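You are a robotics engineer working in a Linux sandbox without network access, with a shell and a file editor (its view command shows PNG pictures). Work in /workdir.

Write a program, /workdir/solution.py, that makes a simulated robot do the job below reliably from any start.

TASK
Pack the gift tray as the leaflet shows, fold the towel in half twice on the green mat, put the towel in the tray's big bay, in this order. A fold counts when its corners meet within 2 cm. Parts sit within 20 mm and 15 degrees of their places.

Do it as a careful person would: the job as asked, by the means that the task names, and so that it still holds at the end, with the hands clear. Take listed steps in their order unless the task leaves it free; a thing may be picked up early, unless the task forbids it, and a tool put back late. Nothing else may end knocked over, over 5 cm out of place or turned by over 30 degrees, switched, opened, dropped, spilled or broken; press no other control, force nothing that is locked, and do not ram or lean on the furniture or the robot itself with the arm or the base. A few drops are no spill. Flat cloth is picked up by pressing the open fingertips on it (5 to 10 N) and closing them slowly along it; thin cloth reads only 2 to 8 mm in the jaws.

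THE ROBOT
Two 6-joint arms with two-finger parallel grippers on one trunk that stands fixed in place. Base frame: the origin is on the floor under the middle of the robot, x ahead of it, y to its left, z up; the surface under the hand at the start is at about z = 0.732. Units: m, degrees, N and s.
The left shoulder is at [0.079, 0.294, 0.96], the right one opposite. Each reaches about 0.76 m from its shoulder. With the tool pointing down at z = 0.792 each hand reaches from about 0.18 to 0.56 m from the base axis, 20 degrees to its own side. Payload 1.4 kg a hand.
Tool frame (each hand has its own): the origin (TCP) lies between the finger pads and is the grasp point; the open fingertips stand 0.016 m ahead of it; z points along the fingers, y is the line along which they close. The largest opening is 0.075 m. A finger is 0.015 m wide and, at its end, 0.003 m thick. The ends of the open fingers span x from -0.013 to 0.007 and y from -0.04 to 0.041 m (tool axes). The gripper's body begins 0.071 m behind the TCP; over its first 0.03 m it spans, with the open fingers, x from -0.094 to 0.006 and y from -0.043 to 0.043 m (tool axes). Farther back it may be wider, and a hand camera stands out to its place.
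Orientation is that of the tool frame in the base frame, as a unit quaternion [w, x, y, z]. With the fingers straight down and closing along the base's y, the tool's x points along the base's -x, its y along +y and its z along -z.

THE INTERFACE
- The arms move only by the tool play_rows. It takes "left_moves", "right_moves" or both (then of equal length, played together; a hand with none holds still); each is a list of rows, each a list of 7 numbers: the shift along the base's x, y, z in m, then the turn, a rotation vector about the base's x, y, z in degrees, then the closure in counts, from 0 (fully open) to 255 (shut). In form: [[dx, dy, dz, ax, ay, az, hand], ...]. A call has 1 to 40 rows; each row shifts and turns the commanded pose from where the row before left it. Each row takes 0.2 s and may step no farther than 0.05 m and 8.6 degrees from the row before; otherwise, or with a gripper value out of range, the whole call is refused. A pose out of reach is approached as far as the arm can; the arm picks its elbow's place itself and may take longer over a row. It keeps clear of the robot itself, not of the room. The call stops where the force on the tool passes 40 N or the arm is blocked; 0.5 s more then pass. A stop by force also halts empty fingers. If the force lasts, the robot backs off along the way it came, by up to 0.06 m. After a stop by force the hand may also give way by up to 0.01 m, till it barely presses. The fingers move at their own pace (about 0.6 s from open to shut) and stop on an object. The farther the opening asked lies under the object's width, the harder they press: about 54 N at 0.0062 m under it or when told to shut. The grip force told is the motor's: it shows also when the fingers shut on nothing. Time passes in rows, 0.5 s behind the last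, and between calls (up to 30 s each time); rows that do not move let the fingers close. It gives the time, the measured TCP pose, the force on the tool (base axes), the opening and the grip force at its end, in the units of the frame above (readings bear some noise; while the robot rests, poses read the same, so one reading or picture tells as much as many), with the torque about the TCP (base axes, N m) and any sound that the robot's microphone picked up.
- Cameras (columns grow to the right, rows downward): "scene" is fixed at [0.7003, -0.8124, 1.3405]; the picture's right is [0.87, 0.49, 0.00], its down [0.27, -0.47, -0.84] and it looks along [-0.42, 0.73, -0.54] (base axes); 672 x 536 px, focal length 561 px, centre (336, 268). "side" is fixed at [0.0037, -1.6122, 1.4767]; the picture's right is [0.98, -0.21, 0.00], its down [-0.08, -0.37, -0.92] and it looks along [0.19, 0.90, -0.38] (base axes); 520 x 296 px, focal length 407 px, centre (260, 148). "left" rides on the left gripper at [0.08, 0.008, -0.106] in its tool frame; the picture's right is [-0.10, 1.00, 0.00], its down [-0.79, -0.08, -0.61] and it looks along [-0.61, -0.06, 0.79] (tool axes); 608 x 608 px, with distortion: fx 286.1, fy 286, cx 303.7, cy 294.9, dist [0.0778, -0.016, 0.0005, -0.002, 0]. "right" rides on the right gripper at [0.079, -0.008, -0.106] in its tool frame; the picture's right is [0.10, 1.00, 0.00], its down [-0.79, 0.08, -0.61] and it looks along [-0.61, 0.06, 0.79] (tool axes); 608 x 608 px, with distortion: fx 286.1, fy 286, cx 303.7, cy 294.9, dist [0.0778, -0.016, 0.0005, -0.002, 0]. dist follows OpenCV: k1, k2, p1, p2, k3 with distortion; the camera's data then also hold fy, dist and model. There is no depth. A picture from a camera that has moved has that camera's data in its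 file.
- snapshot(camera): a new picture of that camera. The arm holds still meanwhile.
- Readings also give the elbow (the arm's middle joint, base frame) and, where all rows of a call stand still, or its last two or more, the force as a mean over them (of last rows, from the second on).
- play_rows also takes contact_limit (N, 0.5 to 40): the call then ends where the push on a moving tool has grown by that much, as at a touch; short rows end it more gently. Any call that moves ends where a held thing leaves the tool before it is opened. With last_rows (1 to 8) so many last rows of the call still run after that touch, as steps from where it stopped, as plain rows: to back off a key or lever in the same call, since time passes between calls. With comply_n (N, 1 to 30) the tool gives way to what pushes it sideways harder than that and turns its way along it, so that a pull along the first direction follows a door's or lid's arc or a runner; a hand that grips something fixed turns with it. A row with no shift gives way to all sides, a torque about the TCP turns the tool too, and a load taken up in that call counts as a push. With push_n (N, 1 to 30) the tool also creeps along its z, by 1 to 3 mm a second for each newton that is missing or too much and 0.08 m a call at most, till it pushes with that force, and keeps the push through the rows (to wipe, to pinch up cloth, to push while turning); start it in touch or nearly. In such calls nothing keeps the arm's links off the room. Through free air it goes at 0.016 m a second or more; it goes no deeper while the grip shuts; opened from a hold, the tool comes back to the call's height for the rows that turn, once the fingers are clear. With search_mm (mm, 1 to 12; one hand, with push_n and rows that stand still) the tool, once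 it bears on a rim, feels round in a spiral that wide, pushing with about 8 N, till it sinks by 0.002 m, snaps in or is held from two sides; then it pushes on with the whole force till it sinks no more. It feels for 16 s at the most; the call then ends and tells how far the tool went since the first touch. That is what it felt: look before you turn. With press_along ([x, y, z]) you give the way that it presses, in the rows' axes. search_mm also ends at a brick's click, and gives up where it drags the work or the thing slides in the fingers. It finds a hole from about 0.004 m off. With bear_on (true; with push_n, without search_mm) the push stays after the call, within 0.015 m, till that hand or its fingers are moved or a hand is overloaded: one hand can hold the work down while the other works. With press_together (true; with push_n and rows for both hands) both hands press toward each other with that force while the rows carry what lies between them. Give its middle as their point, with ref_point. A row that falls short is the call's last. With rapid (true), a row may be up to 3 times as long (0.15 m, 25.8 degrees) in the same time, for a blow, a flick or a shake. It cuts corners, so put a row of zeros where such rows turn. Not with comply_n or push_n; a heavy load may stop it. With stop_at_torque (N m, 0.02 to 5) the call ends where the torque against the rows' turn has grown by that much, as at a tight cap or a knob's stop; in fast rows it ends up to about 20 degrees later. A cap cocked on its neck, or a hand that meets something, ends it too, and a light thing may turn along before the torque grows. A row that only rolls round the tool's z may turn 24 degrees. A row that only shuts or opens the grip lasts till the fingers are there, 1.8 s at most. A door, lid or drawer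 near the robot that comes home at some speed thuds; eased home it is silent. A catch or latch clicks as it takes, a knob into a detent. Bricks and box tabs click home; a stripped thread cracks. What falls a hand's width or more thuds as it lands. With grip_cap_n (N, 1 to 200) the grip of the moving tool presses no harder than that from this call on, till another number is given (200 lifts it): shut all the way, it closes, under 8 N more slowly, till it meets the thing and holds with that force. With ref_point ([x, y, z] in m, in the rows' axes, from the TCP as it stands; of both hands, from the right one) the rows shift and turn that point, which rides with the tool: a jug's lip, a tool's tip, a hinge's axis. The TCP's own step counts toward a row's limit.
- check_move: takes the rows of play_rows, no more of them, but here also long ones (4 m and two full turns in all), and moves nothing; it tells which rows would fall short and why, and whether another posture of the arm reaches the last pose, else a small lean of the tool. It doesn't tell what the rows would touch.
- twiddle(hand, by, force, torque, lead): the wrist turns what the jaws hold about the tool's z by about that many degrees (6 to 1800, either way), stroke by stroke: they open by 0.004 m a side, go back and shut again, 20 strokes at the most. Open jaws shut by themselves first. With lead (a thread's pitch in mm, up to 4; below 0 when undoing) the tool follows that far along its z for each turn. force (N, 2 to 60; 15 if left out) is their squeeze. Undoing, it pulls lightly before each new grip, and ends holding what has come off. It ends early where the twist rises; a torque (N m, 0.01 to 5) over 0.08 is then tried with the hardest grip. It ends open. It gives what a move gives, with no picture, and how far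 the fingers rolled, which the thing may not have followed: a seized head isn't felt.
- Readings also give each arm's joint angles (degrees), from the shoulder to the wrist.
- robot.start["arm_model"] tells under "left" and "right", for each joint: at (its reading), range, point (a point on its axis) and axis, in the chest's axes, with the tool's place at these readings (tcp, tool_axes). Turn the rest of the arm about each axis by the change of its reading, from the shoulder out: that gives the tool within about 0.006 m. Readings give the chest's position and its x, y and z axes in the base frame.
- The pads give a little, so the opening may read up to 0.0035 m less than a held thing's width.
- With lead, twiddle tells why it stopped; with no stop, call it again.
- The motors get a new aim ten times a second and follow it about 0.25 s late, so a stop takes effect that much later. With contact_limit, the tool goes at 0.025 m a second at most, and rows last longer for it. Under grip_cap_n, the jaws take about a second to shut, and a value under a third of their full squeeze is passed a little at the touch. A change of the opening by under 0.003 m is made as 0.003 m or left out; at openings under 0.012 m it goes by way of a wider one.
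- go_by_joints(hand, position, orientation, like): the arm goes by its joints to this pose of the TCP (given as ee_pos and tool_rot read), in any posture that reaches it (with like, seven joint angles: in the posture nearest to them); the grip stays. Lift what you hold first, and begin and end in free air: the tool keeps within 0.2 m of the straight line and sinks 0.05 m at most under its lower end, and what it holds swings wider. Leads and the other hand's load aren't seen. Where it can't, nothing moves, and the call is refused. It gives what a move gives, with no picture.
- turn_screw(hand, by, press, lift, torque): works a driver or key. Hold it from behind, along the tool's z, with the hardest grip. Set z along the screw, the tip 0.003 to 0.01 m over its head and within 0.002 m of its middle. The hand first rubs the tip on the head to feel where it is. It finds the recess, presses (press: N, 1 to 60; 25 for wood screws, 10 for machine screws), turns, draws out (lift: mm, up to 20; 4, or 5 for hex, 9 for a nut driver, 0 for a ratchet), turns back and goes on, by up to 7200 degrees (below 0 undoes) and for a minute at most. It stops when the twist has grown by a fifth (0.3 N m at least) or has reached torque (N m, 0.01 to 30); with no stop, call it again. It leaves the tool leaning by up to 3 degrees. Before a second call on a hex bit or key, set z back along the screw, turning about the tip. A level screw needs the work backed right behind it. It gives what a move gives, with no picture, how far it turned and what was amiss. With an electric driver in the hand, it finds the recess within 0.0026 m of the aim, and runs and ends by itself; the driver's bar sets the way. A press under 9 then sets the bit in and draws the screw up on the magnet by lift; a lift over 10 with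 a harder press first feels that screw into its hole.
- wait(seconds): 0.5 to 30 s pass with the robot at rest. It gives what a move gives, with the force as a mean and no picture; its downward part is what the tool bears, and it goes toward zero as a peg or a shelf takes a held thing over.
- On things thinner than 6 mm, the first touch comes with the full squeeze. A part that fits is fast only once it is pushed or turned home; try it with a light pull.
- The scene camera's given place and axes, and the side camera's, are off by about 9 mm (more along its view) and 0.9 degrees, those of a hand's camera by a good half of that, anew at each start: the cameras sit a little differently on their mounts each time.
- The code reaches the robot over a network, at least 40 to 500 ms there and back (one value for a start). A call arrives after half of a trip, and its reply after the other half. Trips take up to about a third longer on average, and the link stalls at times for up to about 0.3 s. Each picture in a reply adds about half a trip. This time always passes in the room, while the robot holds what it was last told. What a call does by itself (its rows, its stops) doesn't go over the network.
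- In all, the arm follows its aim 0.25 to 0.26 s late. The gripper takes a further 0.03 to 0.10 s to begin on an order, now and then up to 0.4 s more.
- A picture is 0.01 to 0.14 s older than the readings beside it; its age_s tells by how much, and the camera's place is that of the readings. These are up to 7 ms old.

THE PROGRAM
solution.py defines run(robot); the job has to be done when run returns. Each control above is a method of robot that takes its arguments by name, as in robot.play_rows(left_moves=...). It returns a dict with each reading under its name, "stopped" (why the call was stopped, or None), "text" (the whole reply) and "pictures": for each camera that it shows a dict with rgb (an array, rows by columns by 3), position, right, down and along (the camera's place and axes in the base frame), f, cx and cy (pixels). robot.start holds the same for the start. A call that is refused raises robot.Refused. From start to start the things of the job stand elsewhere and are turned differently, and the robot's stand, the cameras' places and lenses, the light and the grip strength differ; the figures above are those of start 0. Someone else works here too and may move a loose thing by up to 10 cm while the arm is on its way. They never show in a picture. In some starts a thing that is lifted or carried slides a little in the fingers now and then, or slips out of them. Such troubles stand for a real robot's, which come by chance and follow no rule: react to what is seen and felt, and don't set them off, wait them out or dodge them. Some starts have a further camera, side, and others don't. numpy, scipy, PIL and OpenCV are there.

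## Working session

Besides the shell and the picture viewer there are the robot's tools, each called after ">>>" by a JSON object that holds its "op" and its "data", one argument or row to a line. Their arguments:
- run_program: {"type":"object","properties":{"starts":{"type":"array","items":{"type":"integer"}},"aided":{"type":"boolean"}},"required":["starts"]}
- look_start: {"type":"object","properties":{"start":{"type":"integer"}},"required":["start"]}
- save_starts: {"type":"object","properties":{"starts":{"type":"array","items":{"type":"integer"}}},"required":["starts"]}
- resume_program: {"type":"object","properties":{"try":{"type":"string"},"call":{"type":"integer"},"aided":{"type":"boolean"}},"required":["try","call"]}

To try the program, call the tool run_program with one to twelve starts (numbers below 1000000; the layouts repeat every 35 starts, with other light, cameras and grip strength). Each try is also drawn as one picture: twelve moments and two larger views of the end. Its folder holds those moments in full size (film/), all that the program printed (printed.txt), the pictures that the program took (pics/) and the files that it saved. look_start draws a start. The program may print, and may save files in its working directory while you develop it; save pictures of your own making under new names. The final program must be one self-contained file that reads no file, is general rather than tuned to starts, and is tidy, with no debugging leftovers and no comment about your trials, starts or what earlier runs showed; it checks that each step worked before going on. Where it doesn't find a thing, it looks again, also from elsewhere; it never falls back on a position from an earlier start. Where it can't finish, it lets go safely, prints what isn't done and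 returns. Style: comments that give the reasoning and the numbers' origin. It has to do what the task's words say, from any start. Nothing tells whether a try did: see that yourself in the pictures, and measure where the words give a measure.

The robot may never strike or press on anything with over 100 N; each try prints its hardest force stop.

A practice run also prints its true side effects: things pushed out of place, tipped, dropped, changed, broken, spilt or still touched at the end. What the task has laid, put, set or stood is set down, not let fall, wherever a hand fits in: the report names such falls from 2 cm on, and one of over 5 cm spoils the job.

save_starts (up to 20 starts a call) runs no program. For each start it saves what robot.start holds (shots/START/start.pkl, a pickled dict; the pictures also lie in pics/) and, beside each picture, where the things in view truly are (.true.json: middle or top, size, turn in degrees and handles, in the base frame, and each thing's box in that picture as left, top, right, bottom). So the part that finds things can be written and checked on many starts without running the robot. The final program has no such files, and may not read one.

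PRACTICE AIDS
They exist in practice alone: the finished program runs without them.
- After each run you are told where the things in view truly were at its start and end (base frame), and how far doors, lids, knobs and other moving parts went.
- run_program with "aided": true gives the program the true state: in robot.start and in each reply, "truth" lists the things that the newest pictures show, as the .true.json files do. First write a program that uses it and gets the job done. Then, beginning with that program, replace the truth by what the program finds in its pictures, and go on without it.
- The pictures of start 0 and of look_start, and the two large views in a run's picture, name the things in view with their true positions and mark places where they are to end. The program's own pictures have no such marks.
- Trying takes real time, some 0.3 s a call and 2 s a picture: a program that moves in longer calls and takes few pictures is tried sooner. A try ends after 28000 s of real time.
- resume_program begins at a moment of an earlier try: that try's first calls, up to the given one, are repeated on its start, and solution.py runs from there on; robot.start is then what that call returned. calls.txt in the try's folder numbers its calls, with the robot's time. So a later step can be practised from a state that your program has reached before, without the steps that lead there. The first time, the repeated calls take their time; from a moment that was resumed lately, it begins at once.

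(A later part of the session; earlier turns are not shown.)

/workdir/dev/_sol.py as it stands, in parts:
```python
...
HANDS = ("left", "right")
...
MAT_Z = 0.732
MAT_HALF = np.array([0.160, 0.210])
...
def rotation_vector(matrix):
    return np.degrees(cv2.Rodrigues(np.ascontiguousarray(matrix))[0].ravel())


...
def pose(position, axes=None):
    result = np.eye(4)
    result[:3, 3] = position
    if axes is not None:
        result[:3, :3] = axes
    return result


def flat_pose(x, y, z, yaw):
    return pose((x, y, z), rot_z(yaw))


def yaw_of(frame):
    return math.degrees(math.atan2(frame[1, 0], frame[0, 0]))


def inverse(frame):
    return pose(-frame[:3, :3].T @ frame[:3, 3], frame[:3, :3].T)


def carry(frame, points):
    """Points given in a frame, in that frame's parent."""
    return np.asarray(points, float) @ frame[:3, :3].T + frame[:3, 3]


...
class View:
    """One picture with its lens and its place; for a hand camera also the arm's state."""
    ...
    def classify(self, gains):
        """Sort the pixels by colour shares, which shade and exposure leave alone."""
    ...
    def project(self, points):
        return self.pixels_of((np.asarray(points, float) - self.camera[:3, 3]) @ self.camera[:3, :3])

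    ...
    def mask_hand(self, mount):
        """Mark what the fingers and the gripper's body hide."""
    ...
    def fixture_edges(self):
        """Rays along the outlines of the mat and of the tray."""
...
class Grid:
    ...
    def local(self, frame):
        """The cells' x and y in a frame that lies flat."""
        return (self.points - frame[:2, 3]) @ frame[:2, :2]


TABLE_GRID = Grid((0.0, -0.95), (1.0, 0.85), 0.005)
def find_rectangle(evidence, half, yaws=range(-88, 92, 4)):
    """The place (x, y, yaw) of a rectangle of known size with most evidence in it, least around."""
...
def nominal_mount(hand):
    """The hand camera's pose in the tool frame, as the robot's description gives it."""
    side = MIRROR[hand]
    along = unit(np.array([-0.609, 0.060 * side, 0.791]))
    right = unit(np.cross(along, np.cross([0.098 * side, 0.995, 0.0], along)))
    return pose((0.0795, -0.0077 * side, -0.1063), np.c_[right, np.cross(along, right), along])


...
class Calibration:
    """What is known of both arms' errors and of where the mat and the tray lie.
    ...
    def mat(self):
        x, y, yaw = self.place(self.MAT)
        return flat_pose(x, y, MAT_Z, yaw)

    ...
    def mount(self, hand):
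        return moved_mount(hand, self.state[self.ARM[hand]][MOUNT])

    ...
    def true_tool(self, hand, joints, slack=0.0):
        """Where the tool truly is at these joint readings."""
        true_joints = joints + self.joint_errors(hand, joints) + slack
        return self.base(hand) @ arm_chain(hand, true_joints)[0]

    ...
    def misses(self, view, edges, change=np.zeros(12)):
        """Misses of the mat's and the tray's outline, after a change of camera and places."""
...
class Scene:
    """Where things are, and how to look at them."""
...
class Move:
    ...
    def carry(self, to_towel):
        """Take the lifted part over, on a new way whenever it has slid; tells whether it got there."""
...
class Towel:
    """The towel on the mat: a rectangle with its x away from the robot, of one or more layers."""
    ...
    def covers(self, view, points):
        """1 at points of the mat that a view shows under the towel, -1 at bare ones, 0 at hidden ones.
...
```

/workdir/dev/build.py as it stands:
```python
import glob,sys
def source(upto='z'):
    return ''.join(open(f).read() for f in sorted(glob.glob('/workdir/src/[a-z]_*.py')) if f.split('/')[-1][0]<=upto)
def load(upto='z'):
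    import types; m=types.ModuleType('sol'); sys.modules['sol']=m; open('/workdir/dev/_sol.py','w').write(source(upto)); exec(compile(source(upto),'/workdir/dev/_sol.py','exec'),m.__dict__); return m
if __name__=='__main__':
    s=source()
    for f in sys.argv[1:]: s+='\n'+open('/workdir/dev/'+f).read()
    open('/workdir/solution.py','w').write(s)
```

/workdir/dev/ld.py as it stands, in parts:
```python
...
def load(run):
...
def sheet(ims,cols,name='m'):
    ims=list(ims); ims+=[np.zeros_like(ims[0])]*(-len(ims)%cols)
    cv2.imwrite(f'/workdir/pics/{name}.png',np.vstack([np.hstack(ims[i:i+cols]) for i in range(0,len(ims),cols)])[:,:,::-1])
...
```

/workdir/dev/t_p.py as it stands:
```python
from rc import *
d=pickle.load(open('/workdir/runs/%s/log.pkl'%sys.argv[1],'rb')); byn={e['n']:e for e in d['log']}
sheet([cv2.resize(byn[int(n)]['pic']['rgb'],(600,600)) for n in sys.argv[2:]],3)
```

```bash
cd /workdir/dev; cat ld.py | head -40; cat ../src/h_scene.py
```

```text
import os; os.environ['OMP_NUM_THREADS']='1'
import build,pickle,time; build.load('y'); from sol import *
np.set_printoptions(linewidth=220,suppress=True,precision=4)
class FakeRobot:
    def __init__(s,start): s.start=start
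def load(run):
    d=pickle.load(open(f'/workdir/runs/{run}/log.pkl','rb')); arms=Arms(FakeRobot(d['log'][0]['read']))
    arms.calibration.state=d['state']; arms.calibration.covariance=d['cov']; arms.gains=d['gains']; V=[]
    for e in d['log']:
        if e['cam'] in HANDS: v=arms.prepare(View(e['pic'],e['cam'],e['joints'],e['slack'],e['opening']))
        else: v=View(e['pic']); v.classify(np.ones(3))
        v.e=e; V.append(v)
    m=d['T'].get('green mat'); G=arms.calibration.mat@inverse(flat_pose(*m['top'][:2],MAT_Z,wrap(m['yaw']+90,180))) if m else None
    return arms,V,d,G
NAMES=['blue left-foot slide','blue right-foot slide','soap bar','nail brush','bubble bath']
def crop(v,c,size,out=300,img=None):
    u=v.project(np.array([c]))[0]; z=((c-v.camera[:3,3])@v.camera[:3,2]); k=out/(size*286/z*(1+.5*np.sum(((u-v.centre)/286)**2)))
    M=np.array([[k,0,out/2-k*u[0]],[0,k,out/2-k*u[1]]]); return cv2.warpAffine(v.rgb if img is None else img,M,(out,out),flags=cv2.INTER_CUBIC),M
def sheet(ims,cols,name='m'):
    ims=list(ims); ims+=[np.zeros_like(ims[0])]*(-len(ims)%cols)
    cv2.imwrite(f'/workdir/pics/{name}.png',np.vstack([np.hstack(ims[i:i+cols]) for i in range(0,len(ims),cols)])[:,:,::-1])
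def ck(run,n=None):
    import glob,sol
    f=f'/workdir/runs/{run}/ck_{n}.pkl' if n else sorted(glob.glob(f'/workdir/runs/{run}/ck_*.pkl'),key=lambda f:int(f.split('_')[-1][:-4]))[-1]
    class U(pickle.Unpickler):
        def persistent_load(s,p): return None if p=='tap' else getattr(sol,p[4:])
    return U(open(f,'rb')).load()


# ---------------------------------------------------------------------------------------------
# Keeping track of the parts
# ---------------------------------------------------------------------------------------------

Match = collections.namedtuple("Match", "score pose quality seen")
# How far (m, degrees) a part may plausibly be from where it is expected, along and about x, y, z.
STANDING = (0.02, 0.02, 0, 0, 0, 20)
LEANING = (0.02, 0.02, 0.01, 15, 15, 20)
IN_JAWS = (0.008, 0.001, 0.008, 1.5, 8, 1.5)      # in tool axes: it slides and turns between the pads
GOOD_MATCH = 0.2         # mean evidence under a silhouette: about 0.3 to 1 on the part, under 0 beside it
SAFE_Z = 0.835           # with the TCP this high, the fingertips clear the tallest part
SIGHT_LINE = rot_y(-15)[:, 2]       # in tool axes: from the camera, well clear of the fingertips


class Scene:
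    """Where things are, and how to look at them."""

    def __init__(self, arms):
        self.arms = arms
        self.parts = make_parts()
        self.surroundings, self.stripes = [], []

    def fixtures(self):
        calibration = self.arms.calibration
        solids = [carry(calibration.tray, corners) for corners in TRAY_SOLIDS]
        solids.append(carry(calibration.mat, box_corners((*-MAT_HALF, -0.002), (*MAT_HALF, 0))))
        solids.append(carry(calibration.mat, box_corners((*-TOWEL_HALF, 0), (*TOWEL_HALF, TOWEL_Z - MAT_Z))))
        return solids

    def others(self, part):
        return [other for other in self.parts if other is not part and other.pose is not None]

    def space(self, without=None):
        parts = [corners for part in self.others(without) for corners in part.solids()]
        return Space(self.fixtures() + parts + self.surroundings + ROBOT_SOLIDS)

    def backdrop(self, without=None):
        """What the cameras see around a part, from back to front."""
        calibration = self.arms.calibration
        solids = [Solid(carry(calibration.mat, TABLE_CLOUD), "table")]
        solids += [Solid(carry(calibration.mat, MAT_CLOUD), "mat", "cloth")]
        solids += [Solid(points, "mat", "cloth", "stripe") for points in self.stripes]
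        solids += [Solid(carry(calibration.tray, cloud), "wood") for cloud in TRAY_CLOUDS]
        solids += [Solid(corners) for corners in self.surroundings[::2]]     # leaflet, neighbours: any colour
        for part in self.others(without):
            solids += [Solid(corners, colour) for corners, (colour, _) in zip(part.solids(), part.pieces)]
        return solids

    def in_tray(self, frame):
        return (np.abs(carry(inverse(self.arms.calibration.tray), frame[:3, 3])[:2]) < TRAY_HALF).all()

    def is_packed(self, part):
        """Within 13 mm and 10 degrees of its place: the task's 20 and 15, less the eyes' error."""
        place = self.arms.calibration.tray @ flat_pose(*part.place, 0, part.turns[0])
        return (part.pose is not None and part.is_near(place, 0.013, 10)
                and abs(part.pose[2, 3] - TRAY_FLOOR_Z) < 0.006)

    def rested(self, part, frame):
        """This pose, lowered or raised till the part stands on what is under its middle."""
        on_mat = np.abs(carry(inverse(self.arms.calibration.mat) @ frame, part.middle)[:2])
        ground = (TRAY_FLOOR_Z if self.in_tray(frame) else TOWEL_Z if (on_mat < TOWEL_HALF).all()
                  else MAT_Z if (on_mat < MAT_HALF).all() else TABLE_Z)
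        return shifted(frame, (ground - carry(frame, part.corners)[:, 2].min()) * UP)

    # ---- Taking pictures

    def go(self, hand, joints, opening=OPEN):
        """Take one hand to these joint angles, the other having got out of its way."""
        space = self.space()
        for other in HANDS:
            if other != hand:
                self.arms.travel(other, PARKED[other], space)
        self.arms.travel(hand, joints, space, opening)

    def look(self, hand):
        """A picture. It refines the calibration and, unless too close, shows whether the tray has been moved."""
        calibration, view = self.arms.calibration, self.arms.picture(hand)
        if view.camera[2, 3] > TRAY_TOP_Z + 0.12 and tray_misfit(view, calibration.place(Calibration.TRAY)) > 0.15:
            self.follow_tray(view)
        calibration.refine([view], (3, 2, 1, 1))
        return view

    def follow_tray(self, view):
        """Find the tray anew, if this view leaves no doubt where it is; what is in it goes along."""
        calibration = self.arms.calibration
        before, packed = calibration.tray, [part for part in self.others(None) if self.in_tray(part.pose)]
        trial = copy.deepcopy(calibration)
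        trial.reset(Calibration.TRAY, rough_tray([view]), np.diag([20, 20, 4]) ** 2)
        trial.refine([view], COARSE_TO_FINE)
        settled = np.diag(trial.covariance)[Calibration.TRAY].max() < 10 ** 2      # one edge alone leaves it at 20 mm
        if settled and tray_misfit(view, trial.place(Calibration.TRAY)) < 0.05 and gap(before, trial.tray)[0] < 0.12:
            calibration.state, calibration.covariance = trial.state, trial.covariance
            for part in packed:
                part.pose = calibration.tray @ inverse(before) @ part.pose

    def look_at(self, target, distance=0.24, unlike=None, steep=False):
        """A picture of a point from well above it; if asked, from straight above or unlike a given view."""
        arms, space, options = self.arms, self.space(), []
        for hand, heading, tilt, extra in itertools.product(HANDS, range(0, 360, 20), (-15, 0, 15, 30), (0, 0.08)):
            axes = tool_axes(heading, tilt)
            ray = axes @ SIGHT_LINE
            tool = pose(target - (distance + extra) * ray - axes @ nominal_mount(hand)[:3, 3], axes)
            joints = arms.calibration.rough_joints(hand, tool)
            if joint_room(joints) > 4 and tool[2, 3] > SAFE_Z:
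                cost = 20 / joint_room(joints) + (joints[5] / 70) ** 2 + ((tilt - 5) / 25) ** 2
                cost += np.abs(joints - arms.joints[hand]).max() / 100 + 40 * extra
                cost += 10 * steep * np.linalg.norm(ray[:2])
                if unlike is not None:
                    cost -= 8 * min(np.linalg.norm(ray - unit(target - unlike.camera[:3, 3])), 0.8)
                options.append((cost, hand, joints, target - np.linspace(0.1, distance)[:, None] * ray))
        for _, hand, joints, sight in sorted(options, key=lambda option: option[0]):
            if (space.headroom(sight, 0.0) > 0 and arms.headroom(hand, joints, space, 0.015, OPEN) > 0.015
                    and arms.route(hand, joints, space, OPEN) is not None):
                self.go(hand, joints)
                return self.look(hand)
        return None

    # ---- Finding parts in them

    def match(self, part, frame, views, solids, spreads=STANDING, axes=np.eye(3)):
        """The pose near this one that fits the views best, and how well it does."""
        for _ in range(3):
            screens = [facing_screen(view, part, frame, solids) for view in views]
            before, (frame, score) = frame, polish(part, frame, screens, axes, spreads)
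            if part.round:      # a turn about its own axis cannot be seen
                frame = frame @ flat_pose(0, 0, 0, -yaw_of(inverse(before) @ frame))
            if gap(before, frame)[0] < 0.008:
                break
        areas = np.array([screen.areas(part, frame) for screen in screens]) + 1e-9
        return Match(score, frame, score / areas[:, 0].sum(), (areas[:, 0] / areas[:, 1]).max())

    def in_jaws(self, part, held, squeeze, view):
        """The pose in the tool frame of a part that was held like this, squeezed to this share."""
        squeezed, solids = view.tool @ np.diag([1, squeeze, 1, 1]) @ held, self.backdrop(part)
        match, sunk = (self.match(part, shifted(squeezed, -depth * UP), [view], solids, IN_JAWS, view.tool[:3, :3])
                       for depth in (0.0, 0.016))
        # Having slid far down is the less likely, so it has to fit better by a fifth.
        screen, depth = facing_screen(view, part, squeezed, solids), carry(squeezed - sunk.pose, part.middle)[2]
        if depth > 0.012 and screen.score(part, sunk.pose) > 1.2 * abs(screen.score(part, match.pose)):
            match = sunk
        elif match.quality < 0.45:      # too little of it shows to tell
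            return held
        return inverse(view.tool) @ match.pose @ np.linalg.inv(squeezed) @ view.tool @ held

    def match_anyhow(self, part, views, spot, solids, attitudes):
        """The best match near a spot, with the part turned in any way about the vertical."""
        matches = []
        for attitude, first in itertools.product(attitudes, (0, 180)):      # heel and toe look much alike
            turns = [rot_z(first + yaw) @ attitude for yaw in range(0, 180, 10)]
            frames = [self.rested(part, pose(spot - turn @ part.middle, turn)) for turn in turns]
            best = sweep(part, views, frames, solids)
            matches.append(self.match(part, self.rested(part, best), views, solids))
        # Fallen over is the less likely, so it has to fit better by a twentieth.
        return max(matches, key=lambda match: match.score * (1.05 if match.pose[2, 2] > 0.9 else 1))

    def find(self, part, views, around, reach, attitudes=(np.eye(3),)):
        """The best match within reach of a point; None if there is no good one."""
        solids, matches = self.backdrop(part), []
        middle = np.r_[around[:2], TABLE_Z + part.middle[2]]
        for spot in likely_spots(part, views, middle, reach, solids)[:3]:
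            near = [view for view in sorted(views, key=lambda view: -view.shows(spot))[:4] if view.shows(spot)]
            if near:
                matches.append(self.match_anyhow(part, near, spot, solids, attitudes))
        matches = [match for match in matches if match.quality > GOOD_MATCH and match.seen > 0.4]
        return max(matches, key=lambda match: match.quality, default=None)

    def examine(self, part, spot, view):
        """Add a view of a spot from another side; tells whether the part is there, however it lies."""
        views = [view, self.look_at(spot, unlike=view) or view]
        flat = self.find(part, views, spot, 0.04, [np.eye(3)] + part.topples)
        if flat:
            part.pose = self.flat_or_leaning(part, flat, views)
        return bool(flat)

    def flat_or_leaning(self, part, flat, views):
        """Two views tell whether a part that matches lying flat does so, or leans on something."""
        leaning = self.match(part, flat.pose, views, self.backdrop(part), LEANING)
        raised = carry(leaning.pose, part.middle)[2] - carry(flat.pose, part.middle)[2]
        return leaning.pose if raised > 0.004 and leaning.score > 1.03 * flat.score else flat.pose

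    def inspect(self, part, view):
        """Add a view from another side to see how a part has come to rest."""
        views = [view, self.look_at(carry(part.pose, part.middle), unlike=view) or view]
        part.pose = self.flat_or_leaning(part, self.match(part, part.pose, views, self.backdrop(part)), views)

    def search(self, part):
        """Look for a part in more and more places, beginning where it was last."""
        calibration = self.arms.calibration
        for hand in HANDS:      # nothing low may move while it is not known where the part is
            if self.arms.tool(hand)[2, 3] < SAFE_Z - 0.01:
                self.arms.rise(hand, SAFE_Z - self.arms.tool(hand)[2, 3])
        spots = [carry(calibration.mat, (x, y, 0.015))
                 for y in (0.41, 0.27, 0.08, -0.12, -0.33, -0.52) for x in (-0.08, 0.08, 0.24 if y > 0.2 else 0)]
        if part.hint is not None:
            spots.sort(key=lambda spot: np.linalg.norm(spot - part.hint))
            spots.insert(0, np.r_[part.hint[:2], spots[0][2]])
        for spot in spots:
            view = self.look_at(spot, 0.28)
            match = view and self.find(part, [view], spot, 0.16, [np.eye(3)] + part.topples)
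            spot = match and carry(match.pose, part.middle)
            if match and self.examine(part, spot, view if view.shows(spot) > 3.5 else self.look_at(spot) or view):
                if part.hint is not None and np.linalg.norm(carry(part.pose, part.middle) - part.hint) < 0.01:
                    part.false_alarms += 1
                return
        raise Trouble(f"the {part.name} was not found")

    def recheck(self, part, view):
        """Update a part from a close view. Tells whether it and its neighbours are still there."""
        match = self.match(part, part.pose, [view], self.backdrop(part))
        if match.quality < GOOD_MATCH or gap(part.pose, match.pose)[0] > 0.015:
            part.lose()
            return False
        part.pose = match.pose
        for other in self.others(part):
            middle = carry(other.pose, other.middle)
            if other.false_alarms < 2 and view.shows(middle) > 3 and gap(other.pose, part.pose)[0] < 0.2:
                match = self.match(other, other.pose, [view], self.backdrop(other))
                if match.seen > 0.6 and (match.quality < GOOD_MATCH or gap(other.pose, match.pose)[0] > 0.015):
                    other.lose()
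                    return False
        return True

    def tell_slides_apart(self, views):
        """Read LEFT and RIGHT on the heels, from nearer if need be, and name the slides by that."""
        slides, lead = self.parts[:2], 0.0
        for attempt in range(3):
            for slide, sign in zip(slides, (1, -1)):
                heel = carry(slide.pose, WORD_MIDDLE)
                if attempt:
                    views = [self.look_at(heel, 0.2, views[-1] if attempt > 1 else None) or views[-1]]
                # A word that is there correlates by 0.45 to 0.9, anything else by 0.33 at most.
                scores = [read_heel(view, slide.pose) for view in views if view.shows(heel)]
                lead += sum(sign * (left - right) for left, right in scores if max(left, right) > 0.45)
            if abs(lead) > 0.4:
                break
        if abs(lead) < 0.2:
            raise Trouble("the left slide cannot be told from the right one")
        if lead < 0:
            slides[0].pose, slides[1].pose = slides[1].pose, slides[0].pose

    def explore(self):
        """Calibrate, and find everything. The parts are expected to the left of the mat."""
        views = survey(self.arms)
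        calibration = self.arms.calibration
        self.surroundings = find_surroundings(views, calibration)
        self.stripes = find_stripes(views, calibration)
        for part in sorted(self.parts, key=lambda part: -part.radius):      # large ones hide small ones
            match = self.find(part, views, carry(calibration.mat, (0.08, 0.28, 0)), 0.28)
            if match and match.quality > 0.55:
                part.pose = match.pose
            else:
                part.hint = match and carry(match.pose, part.middle)
                self.search(part)
        self.tell_slides_apart(views)
```

```bash
cd /workdir/dev; cat > t_m4.py <<'E'
from ld import *
arms,V,d,G=load('043_start4'); sc=Scene(arms); T=Towel(sc); vs=[v for v in V if v.e['n'] in (353,356)]
for v in vs: v.camera=v.e['camera']
T.frame=arms.calibration.mat@flat_pose(.009,-.005,0,0)
points = np.dstack([TABLE_GRID.points, np.full(TABLE_GRID.shape, MAT_Z)])
cs=[T.covers(view, points) for view in vs]; covered=sum(cs)
covered[(np.abs(TABLE_GRID.local(arms.calibration.mat)) > MAT_HALF + 0.005).any(-1)] = -0.5
x, y, yaw = find_rectangle(covered, T.half, yaw_of(T.frame) + np.arange(-30, 31, 2)); fr=flat_pose(x,y,MAT_Z,yaw); print(carry(inverse(arms.calibration.mat),fr[:3,3]),yaw)
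beyond = (np.abs(TABLE_GRID.local(fr)) - T.half).max(-1)
print(np.sum(covered[beyond < -0.012] < -0.5), np.sum(covered[beyond > 0.02] > 0.5), 0.03 * np.sum(beyond < 0))
ims=[]
for c in cs+[covered]:
    im=np.dstack([np.clip(c*60+128,0,255)]*3).astype(np.uint8); im[np.abs(beyond)<.0025]=(255,0,0); ims.append(cv2.resize(im[35:125,125:230],None,fx=5,fy=5,interpolation=0))
sheet(ims,3)
E
python3 t_m4.py
```

```text
[ 0.0336 -0.0093  0.    ] -4.822096487933669
294 0 120.14999999999999
```

View /workdir/pics/m.png

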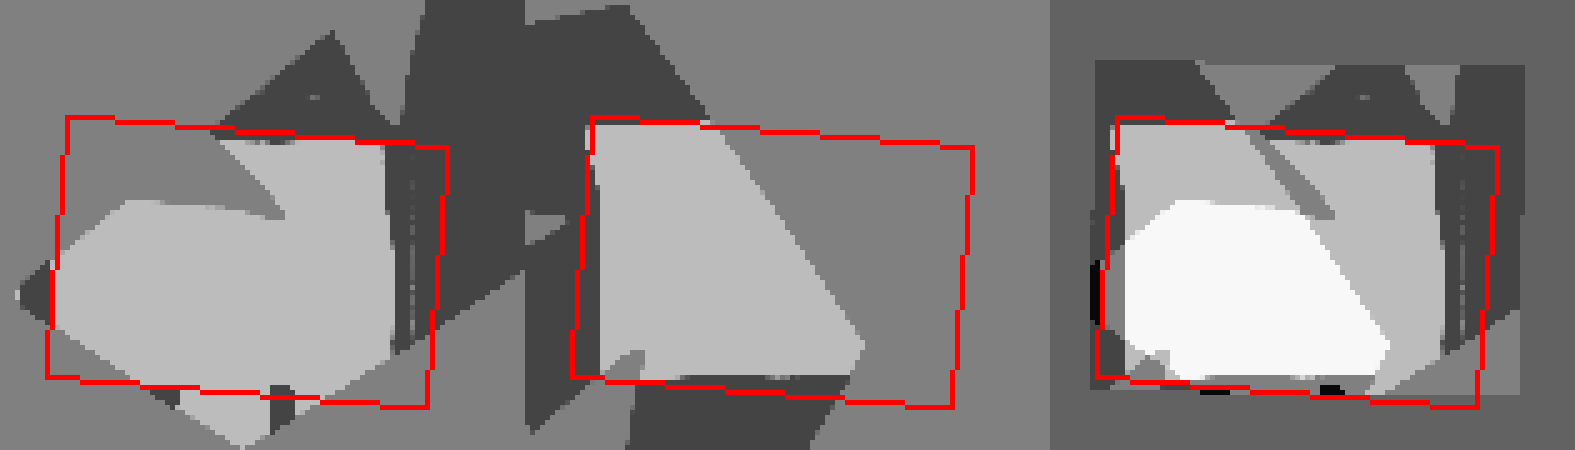

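```bash
cd /workdir/dev; cat > t_m5.py <<'E'
from ld import *
import sys
d=pickle.load(open('/workdir/runs/%s/log.pkl'%sys.argv[1],'rb')); c=Calibration(); prev=None
for e in d['log']:
    if 'camera' in e and e['n']>int(sys.argv[2]):
        c.state=e['state']; h=e['cam']; cam=c.true_tool(h,e['joints'],e['slack'])@c.mount(h); p=e['pic']; raw=View(p).camera
        print(e['n'],h,'J',e['joints'].round(1),'dstate %.2f'%(0 if prev is None else np.abs(c.state-prev).max()),'cam-model',((e['camera']-cam)[:3,3]*1e3).round(),'cam-raw',((e['camera']-raw)[:3,3]*1e3).round(),rotation_vector(e['camera'][:3,:3]@raw[:3,:3].T).round(1),'age',p.get('age_s'),c.state[48:].round(1)); prev=c.state
E
python3 t_m5.py 043_start4 280 | cut -c1-230; python3 t_p.py 043_start4 321 353
```

```text
285 right J [-38.   55.5  53.8  44.5  94.    2.5] dstate 0.00 cam-model [-0. -0.  0.] cam-raw [ 1. -1.  0.] [ 3.8  0.3 -4.2] age 0.044 [ 400.2  -69.7   -0.8  394.9 -495.5   -0.7]
287 right J [-46.9  53.9  44.8  66.6  63.2 -68.6] dstate 0.13 cam-model [-1. -0.  0.] cam-raw [-4. -1. -5.] [ 4.7  1.3 -4.3] age 0.037 [ 400.2  -69.7   -0.8  395.  -495.5   -0.7]
289 right J [-21.1  39.9  75.5  65.2 106.1 -84.5] dstate 0.07 cam-model [-0. -1.  1.] cam-raw [-1. -9. -3.] [ 1.7  0.6 -5.1] age 0.025 [ 400.2  -69.6   -0.8  395.  -495.4   -0.8]
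292 left J [ 53.1  36.6  80.4  70.1 106.3 -85.9] dstate 0.45 cam-model [ 0.  0. -1.] cam-raw [ -7. -11.  11.] [-6.2 -2.1 -0.2] age 0.034 [ 400.2  -69.6   -0.8  395.  -495.4   -0.8]
295 right J [ 1.8 33.3 85.6 66.4 78.2 56.5] dstate 0.14 cam-model [ 0. -0.  0.] cam-raw [ 12. -11.   6.] [ 0.4  2.9 -5.1] age 0.043 [ 400.2  -69.7   -0.8  394.8 -495.3   -0.8]
298 left J [  34.8   43.4   70.2   69.1  106.4 -103.9] dstate 0.14 cam-model [ 0.  1. -0.] cam-raw [-5. -9. 17.] [-5.6 -3.8 -0.4] age 0.029 [ 400.2  -69.6   -0.8  394.9 -495.3   -0.8]
301 right J [ 12.8  56.   60.2  65.8  82.4 -83. ] dstate 0.07 cam-model [-0. -0. -0.] cam-raw [  2. -16.  -0.] [ 0.3  2.8 -5.2] age 0.018 [ 400.3  -69.6   -0.8  394.9 -495.3   -0.8]
303 left J [ 19.9  67.3  38.6  76.1  67.7 -68.5] dstate 0.63 cam-model [-1.  1. -2.] cam-raw [8. 4. 6.] [-4.  -4.9 -0.1] age 0.032 [ 400.7  -69.7   -0.8  395.3 -495.4   -0.8]
314 right J [ 12.9  60.8  63.   57.4  82.1 -83.6] dstate 0.10 cam-model [-0. -0. -0.] cam-raw [  2. -16.  -0.] [ 0.3  2.9 -5.1] age 0.019 [ 400.7  -69.7   -0.8  395.3 -495.3   -0.8]
315 left J [ 19.8  70.9  45.2  66.5  68.  -69.4] dstate 0.56 cam-model [-1. -1. -1.] cam-raw [8. 2. 6.] [-4.2 -5.  -0.3] age 0.031 [ 401.   -69.9   -0.8  395.6 -495.5   -0.8]
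321 left J [ 53.6  36.   83.6  68.5 106.7 -86.3] dstate 0.14 cam-model [-0. -0. -0.] cam-raw [ -8. -11.   9.] [-5.9 -1.6 -0.3] age 0.029 [ 401.   -69.9   -0.8  395.6 -495.5   -0.8]
324 right J [ 1.9 34.2 84.6 66.8 78.5 56.5] dstate 0.11 cam-model [ 0. -0.  0.] cam-raw [ 13. -11.   6.] [ 0.4  2.9 -5.1] age 0.018 [ 401.   -69.9   -0.8  395.5 -495.5   -0.8]
327 right J [-10.6  46.5  63.9  68.2  76.4  84.4] dstate 0.17 cam-model [-0.  0. -0.] cam-raw [ 10. -13.   4.] [ 1.7  3.2 -4.6] age 0.036 [ 401.   -70.    -0.8  395.4 -495.4   -0.8]
330 left J [  34.3   49.2   59.8   73.7  105.9 -105.9] dstate 0.19 cam-model [0. 1. 1.] cam-raw [ -4. -10.  18.] [-5.6 -3.8 -0.4] age 0.027 [ 401.   -70.    -0.8  395.4 -495.4   -0.8]
333 right J [ 12.7  58.6  55.6  67.4  81.9 -81.5] dstate 0.05 cam-model [-0. -0. -0.] cam-raw [  3. -17.  -0.] [ 0.3  2.8 -5.3] age 0.039 [ 401.   -70.    -0.8  395.4 -495.4   -0.8]
335 left J [ 18.6  70.3  34.3  78.2  64.1 -72.1] dstate 0.47 cam-model [-1.  1. -1.] cam-raw [10.  6.  7.] [-3.9 -5.2  0.1] age 0.025 [ 401.2  -70.    -0.8  395.6 -495.4   -0.8]
346 right J [ 12.8  62.8  58.9  59.2  81.8 -81.7] dstate 0.07 cam-model [-0.  1.  0.] cam-raw [  2. -16.  -1.] [ 0.4  3.  -5.1] age 0.028 [ 401.2  -70.    -0.8  395.6 -495.3   -0.8]
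347 left J [ 18.5  72.4  42.3  67.9  63.7 -72.9] dstate 0.61 cam-model [-1. -1. -1.] cam-raw [10.  3.  7.] [-4.1 -5.1 -0.3] age 0.041 [ 401.5  -70.2   -0.8  395.9 -495.5   -0.8]
353 left J [ 52.4  37.2  79.5  69.  106.  -88.3] dstate 0.00 cam-model [-0. -0. -0.] cam-raw [ -7. -13.  12.] [-6.1 -2.1 -0.4] age 0.046 [ 401.5  -70.2   -0.8  395.9 -495.5   -0.8]
356 right J [ 1.7 35.1 83.4 67.1 78.7 56.4] dstate 0.08 cam-model [ 0. -0.  0.] cam-raw [ 13. -11.   6.] [ 0.4  2.8 -5.1] age 0.013 [ 401.5  -70.2   -0.8  395.9 -495.5   -0.8]
```

View /workdir/pics/m.png

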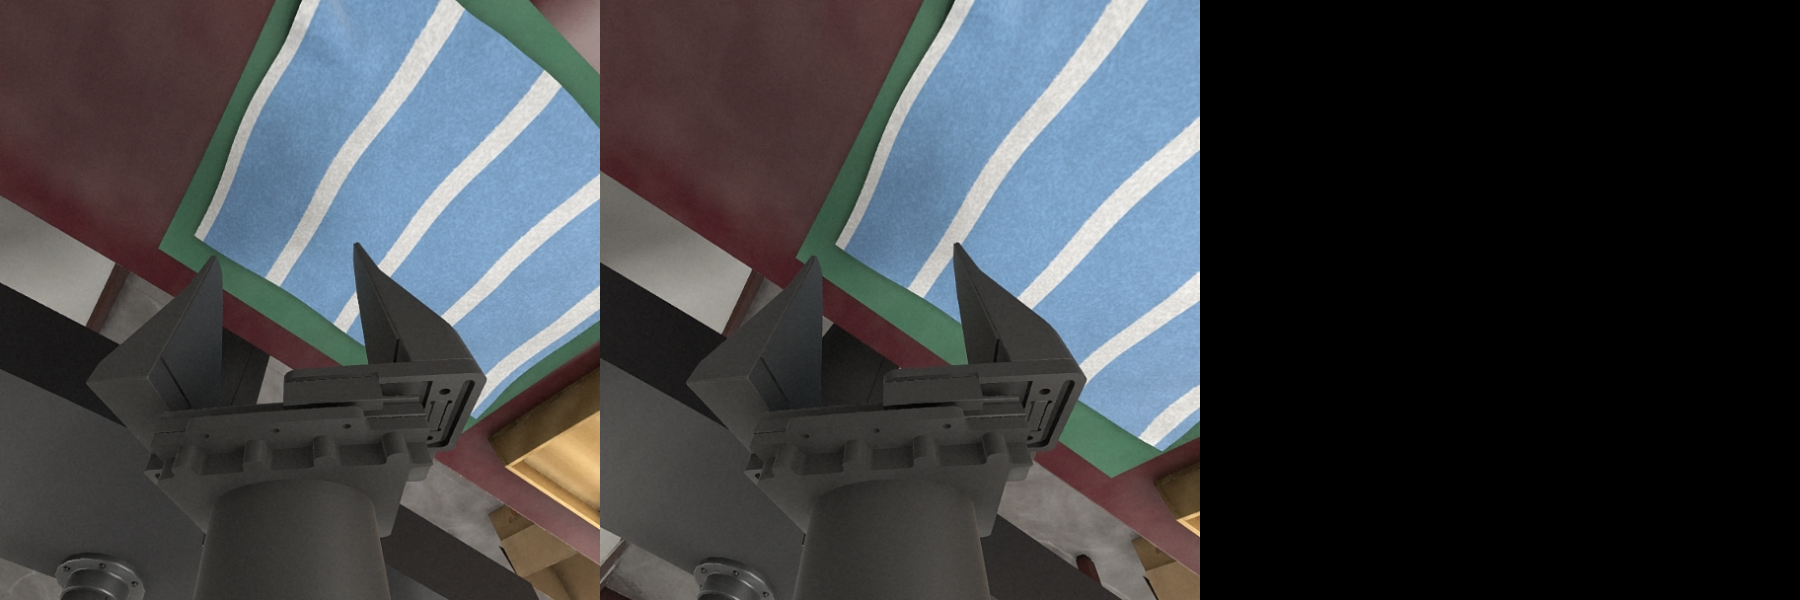

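```bash
cd /workdir/dev; cat > t_m6.py <<'E'
from ld import *
import sys
d=pickle.load(open('/workdir/runs/%s/log.pkl'%sys.argv[1],'rb')); c=Calibration(); ims=[]
for e in d['log']:
    if e['n'] in map(int,sys.argv[2:]):
        c.state=e['state']; v=View(e['pic']); print(e['n'],v.camera[:3,3],v.camera[:3,2],{k:e['read'][k] for k in ('t',e['cam']+'_ee_pos',e['cam']+'_contact_force')}); v.camera=e['camera']; im=v.rgb.copy()
        P=np.array([(x,y,0) for x in np.linspace(-.16,.16,40) for y in (-.21,.21)]+[(x,y,0) for y in np.linspace(-.21,.21,40) for x in (-.16,.16)])
        for u in v.project(carry(c.mat,P)): cv2.circle(im,tuple(np.round(u).astype(int).tolist()),2,(255,255,0),-1)
        ims.append(im)
sheet(ims,3)
E
python3 t_m6.py 043_start4 292 321 353; grep -n "" ../runs/043_start4/calls.txt | sed -n '350,356p' | cut -c1-250
```

```text
292 [0.4145 0.0531 1.0171] [-0.3704 -0.1162 -0.9216] {'t': 558.6, 'left_ee_pos': [0.3664, 0.0396, 0.8947], 'left_contact_force': [-1.6, 2.0, -0.1]}
321 [0.4094 0.054  1.0099] [-0.3747 -0.0951 -0.9222] {'t': 639.0, 'left_ee_pos': [0.3601, 0.0442, 0.8866], 'left_contact_force': [-3.1, 5.6, -2.8]}
353 [0.4237 0.0499 1.0157] [-0.3732 -0.1192 -0.9201] {'t': 723.6, 'left_ee_pos': [0.3755, 0.0354, 0.8934], 'left_contact_force': [-3.8, 5.7, -2.4]}
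350:350 715.3 s play_rows
351:351 720.5 s play_rows
352:352 723.6 s play_rows
353:353 723.9 s snapshot
354:354 729.7 s play_rows
355:355 732.3 s play_rows
356:356 732.6 s snapshot
```

View /workdir/pics/m.png

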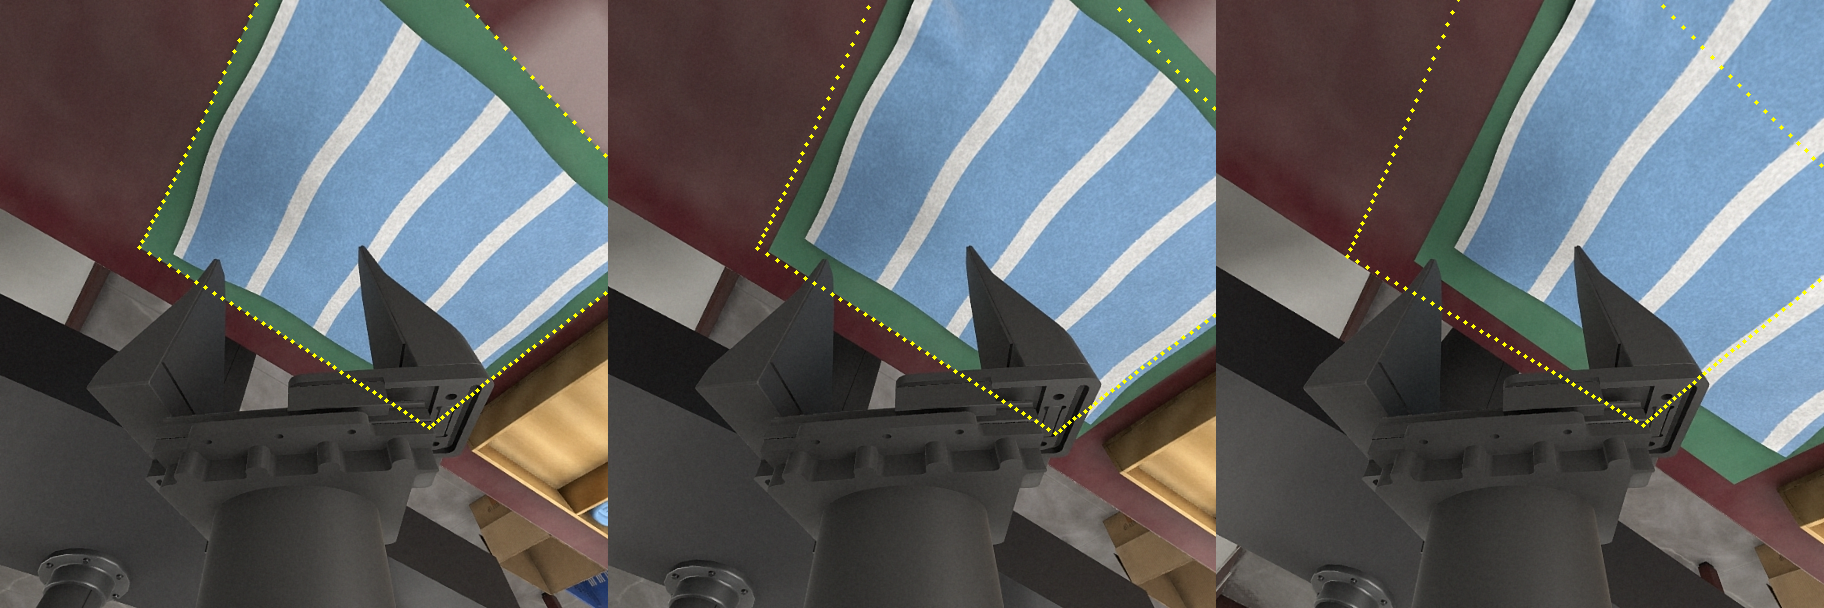

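```bash
cd /workdir/dev; cat > t_m7.py <<'E'
from ld import *
import sys,glob
for run in sys.argv[1:]:
  for f in sorted(glob.glob(f'/workdir/runs/{run}*/log.pkl')):
    d=pickle.load(open(f,'rb')); c=Calibration(); bad=[]; n=0; prevt=None
    for e in d['log']:
        if 'camera' not in e: continue
        c.state=e['state']; v=View(e['pic'],e['cam'],e['joints'],e['slack'],e['opening']); v.classify(d['gains'][v.hand]); v.mask_hand(c.mount(v.hand)); v.camera=e['camera']
        m,t=c.misses(v,v.fixture_edges()); m=np.abs(np.r_[m,t]); n+=1
        if len(m)>20 and np.median(m)>2.5: bad.append('%d%s n%d med%.0f p25 %.0f age%.3f'%(e['n'],e['cam'][0],len(m),np.median(m),np.percentile(m,25),e['pic']['age_s']))
    print(f.split('/')[-2],n,bad,flush=True); del d
E
(python3 t_m7.py 043 > /tmp/a.txt & python3 t_m7.py 042 > /tmp/b.txt; wait); cat /tmp/a.txt /tmp/b.txt | cut -c1-600
```

```text
043_start11 87 []
043_start33 119 []
043_start34 101 []
043_start36 90 ['36l n27 med4 p25 0 age0.022', '288r n134 med59 p25 0 age0.048']
043_start4 76 ['142l n164 med3 p25 0 age0.036', '269r n143 med67 p25 0 age0.023', '274r n144 med68 p25 0 age0.026', '285r n141 med61 p25 0 age0.044', '321l n123 med11 p25 4 age0.029', '353l n110 med59 p25 40 age0.046']
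043_start5 84 []
043_start6 90 []
043_start7 89 []
042_start0 83 []
042_start1 94 ['269r n327 med91 p25 2 age0.030']
042_start11 92 []
042_start2 87 []
042_start3 85 ['269r n205 med56 p25 0 age0.041']
042_start33 55 []
042_start34 93 []
042_start8 85 []
```

```bash
cd /workdir/dev; cat > t_m8.py <<'E'
from ld import *
from scipy.optimize import least_squares
d=pickle.load(open('/workdir/runs/043_start4/log.pkl','rb')); c=Calibration(); by={e['n']:e for e in d['log']}
for n,prev in ((321,[20,68,37,79,68,-70]),(353,[18,73,29,82,64,-73])):
    e=by[n]; c.state=e['state']; v=View(e['pic'],e['cam'],e['joints'],e['slack'],e['opening']); v.classify(d['gains'][v.hand]); v.mask_hand(c.mount(v.hand)); E=v.fixture_edges()
    def res(q): v.camera=c.true_tool('left',q)@c.mount('left'); return np.r_[c.misses(v,E)[0],(q-q0)*.01]
    best=None
    for s in np.linspace(0,.6,7):
        q0=e['joints']+s*(prev-e['joints']); r=least_squares(res,q0,loss='soft_l1')
        if best is None or r.cost<best.cost: best=r
    print(n,e['joints'],best.x.round(1),'cost',best.cost.round(1),'share',((best.x-e['joints'])/(prev-e['joints'])).round(2))
E
python3 t_m8.py; ls ../runs/043_start4 ../runs/043_start4/pics | head -30; cat ../runs/043_start4/pics/353*json 2>/dev/null | head -40
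```

```text
321 [ 53.6  36.   83.6  68.5 106.7 -86.3] [ 53.5  36.1  85.5  68.2 107.  -86.3] cost 0.4 share [ 0.    0.   -0.04 -0.02 -0.01 -0.  ]
353 [ 52.4  37.2  79.5  69.  106.  -88.3] [ 53.   37.5  83.5  74.1 108.9 -87.8] cost 0.4 share [-0.02  0.01 -0.08  0.39 -0.07  0.03]
../runs/043_start4:
calls.txt
film
film.png
log.pkl
out.txt
pics
printed.txt
rec.pkl
solution.py

../runs/043_start4/pics:
000_left.json
000_left.png
000_right.json
000_right.png
000_scene.json
000_scene.png
000_side.json
000_side.png
005_left.json
005_left.png
007_left.json
007_left.png
010_left.json
010_left.png
012_left.json
012_left.png
015_left.json
015_left.png
```

```bash
cd /workdir/dev; cat > t_m9.py <<'E'
from ld import *
import sys
from scipy.spatial.transform import Rotation as Ro
for run in sys.argv[1:]:
    d=pickle.load(open(f'/workdir/runs/{run}/log.pkl','rb')); rows=[]
    for e in d['log']:
        h=e['cam']
        if h not in HANDS: continue
        q=e['read'][h+'_tool_rot']; T=pose(e['read'][h+'_ee_pos'],Ro.from_quat(q[1:]+q[:1]).as_matrix()); M=inverse(T)@View(e['pic']).camera; N=nominal_mount(h)
        rows.append((e['n'],h=='left',*(M-N)[:3,3]*1e3,*rotation_vector(M[:3,:3]@N[:3,:3].T)))
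    A=np.array(rows)
    for s in (0,1):
        B=A[A[:,1]==s]; D=B[:,2:]-np.median(B[:,2:],0); print(run,s,D.std(0).round(2),[(int(b[0]),x.round(1).tolist()) for b,x in zip(B,D) if np.abs(x[:3]).max()>1.0 or b[0] in(321,353)][:8])
E
python3 t_m9.py 043_start4 043_start5 | cut -c1-500; grep -E "^#(31[89]|32[0-3]|35[0-5]) " ../runs/043_start4/out.txt | cut -c1-170
```

```text
043_start4 0 [0.54 0.85 0.28 0.07 0.07 0.06] [(23, [0.5, -1.4, 0.3, 0.0, 0.1, 0.0]), (25, [0.3, -1.6, 0.6, -0.1, 0.1, -0.1]), (27, [-0.1, -1.4, 0.0, -0.0, 0.1, -0.0]), (33, [1.3, 0.6, 0.6, 0.0, 0.1, -0.1]), (58, [-0.0, -1.3, -0.1, 0.1, 0.1, -0.0]), (62, [0.1, -1.5, 0.2, -0.0, 0.2, 0.0]), (67, [0.4, -1.4, 0.0, 0.1, 0.1, 0.1]), (79, [1.2, 0.6, -0.1, -0.1, -0.1, 0.1])]
043_start4 1 [0.27 0.42 0.38 0.09 0.07 0.06] [(298, [0.6, 1.0, 0.0, -0.0, 0.1, 0.1]), (321, [0.2, 1.2, -1.4, -0.3, 0.1, -0.1]), (335, [0.4, 0.0, 1.1, 0.2, 0.1, -0.0]), (353, [0.1, 0.7, -0.4, 0.1, 0.2, 0.1])]
043_start5 0 [0.75 0.86 0.31 0.04 0.06 0.05] [(25, [1.3, -0.3, 0.2, 0.0, 0.0, 0.1]), (33, [-0.2, 1.9, 0.2, -0.0, 0.1, -0.0]), (64, [1.4, -0.7, -0.4, -0.0, -0.1, -0.0]), (70, [1.4, -0.7, -0.6, 0.0, -0.1, -0.0]), (84, [0.0, 2.1, -0.1, 0.1, 0.0, -0.0]), (117, [-1.1, -0.5, 0.4, 0.1, 0.0, 0.1]), (132, [-0.7, 1.1, 0.3, 0.1, 0.1, 0.0]), (135, [0.1, 1.7, 0.0, 0.0, 0.0, 0.0])]
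043_start5 1 [0.41 0.42 0.25 0.06 0.06 0.08] [(237, [-0.6, 1.1, 0.7, -0.1, -0.2, -0.4]), (290, [1.0, 0.1, 0.2, 0.1, -0.1, -0.0]), (292, [1.2, 0.2, 0.1, 0.0, -0.1, 0.1]), (298, [1.0, 0.3, 0.2, -0.1, -0.1, 0.0]), (328, [-0.3, 1.5, -0.6, -0.0, -0.0, -0.0]), (353, [-0.1, -0.8, -0.6, -0.0, 0.1, -0.0])]
#318 t630.7 (1042+5.6) 13  l [0.5109, 0.1136, 0.8115] [ 20  68  37  79  68 -70] F [3.0, -0.9, -1.2] w 0.0436 0.0  
#319 t635.8 (1048+4.5) 20  r [0.2838, -0.4209, 0.9745] [-28   1 104  70  90  -3] F [2.1, -0.2, 0.7] w 0.0749 0.2  
#320 t639.0 (1052+3.1) 12  l [0.3601, 0.0442, 0.8866] [ 54  36  84  68 107 -86] F [-3.1, 5.6, -2.8] w 0.0745 0.1  
#321 snap left idx 81 (1.7)
#322 t645.1 (1057+4.7) 23  l [0.2947, 0.3034, 0.9776] [  1  -3 108  70  92   0] F [3.1, -1.3, 0.5] w 0.0745 0.1  
#323 t647.7 (1062+2.9) 9  r [0.4232, -0.2186, 0.8872] [ 2 34 85 67 78 56] F [-2.5, 0.3, 0.0] w 0.0749 0.1  
#350 t715.3 (1202+5.4) 13  l [0.518, 0.1109, 0.8073] [ 18  73  29  82  64 -73] F [11.5, -3.1, -1.4] w 0.0436 0.1  
#351 t720.5 (1208+4.8) 20  r [0.2859, -0.4206, 0.9762] [-28   2 103  70  90  -3] F [-2.2, 1.7, -0.9] w 0.0749 0.1  
#352 t723.6 (1213+3.4) 12  l [0.3755, 0.0354, 0.8934] [ 52  37  80  69 106 -88] F [-3.8, 5.7, -2.4] w 0.0745 0.2  
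#353 snap left idx 89 (1.7)
#354 t729.7 (1218+4.8) 23  l [0.2945, 0.3074, 0.978] [ -1  -3 108  71  90  -2] F [1.2, -0.1, 1.0] w 0.0745 0.0  
#355 t732.3 (1223+2.4) 9  r [0.4267, -0.2209, 0.8856] [ 2 35 83 67 79 56] F [-2.8, -1.1, 0.4] w 0.0749 0.0  
```

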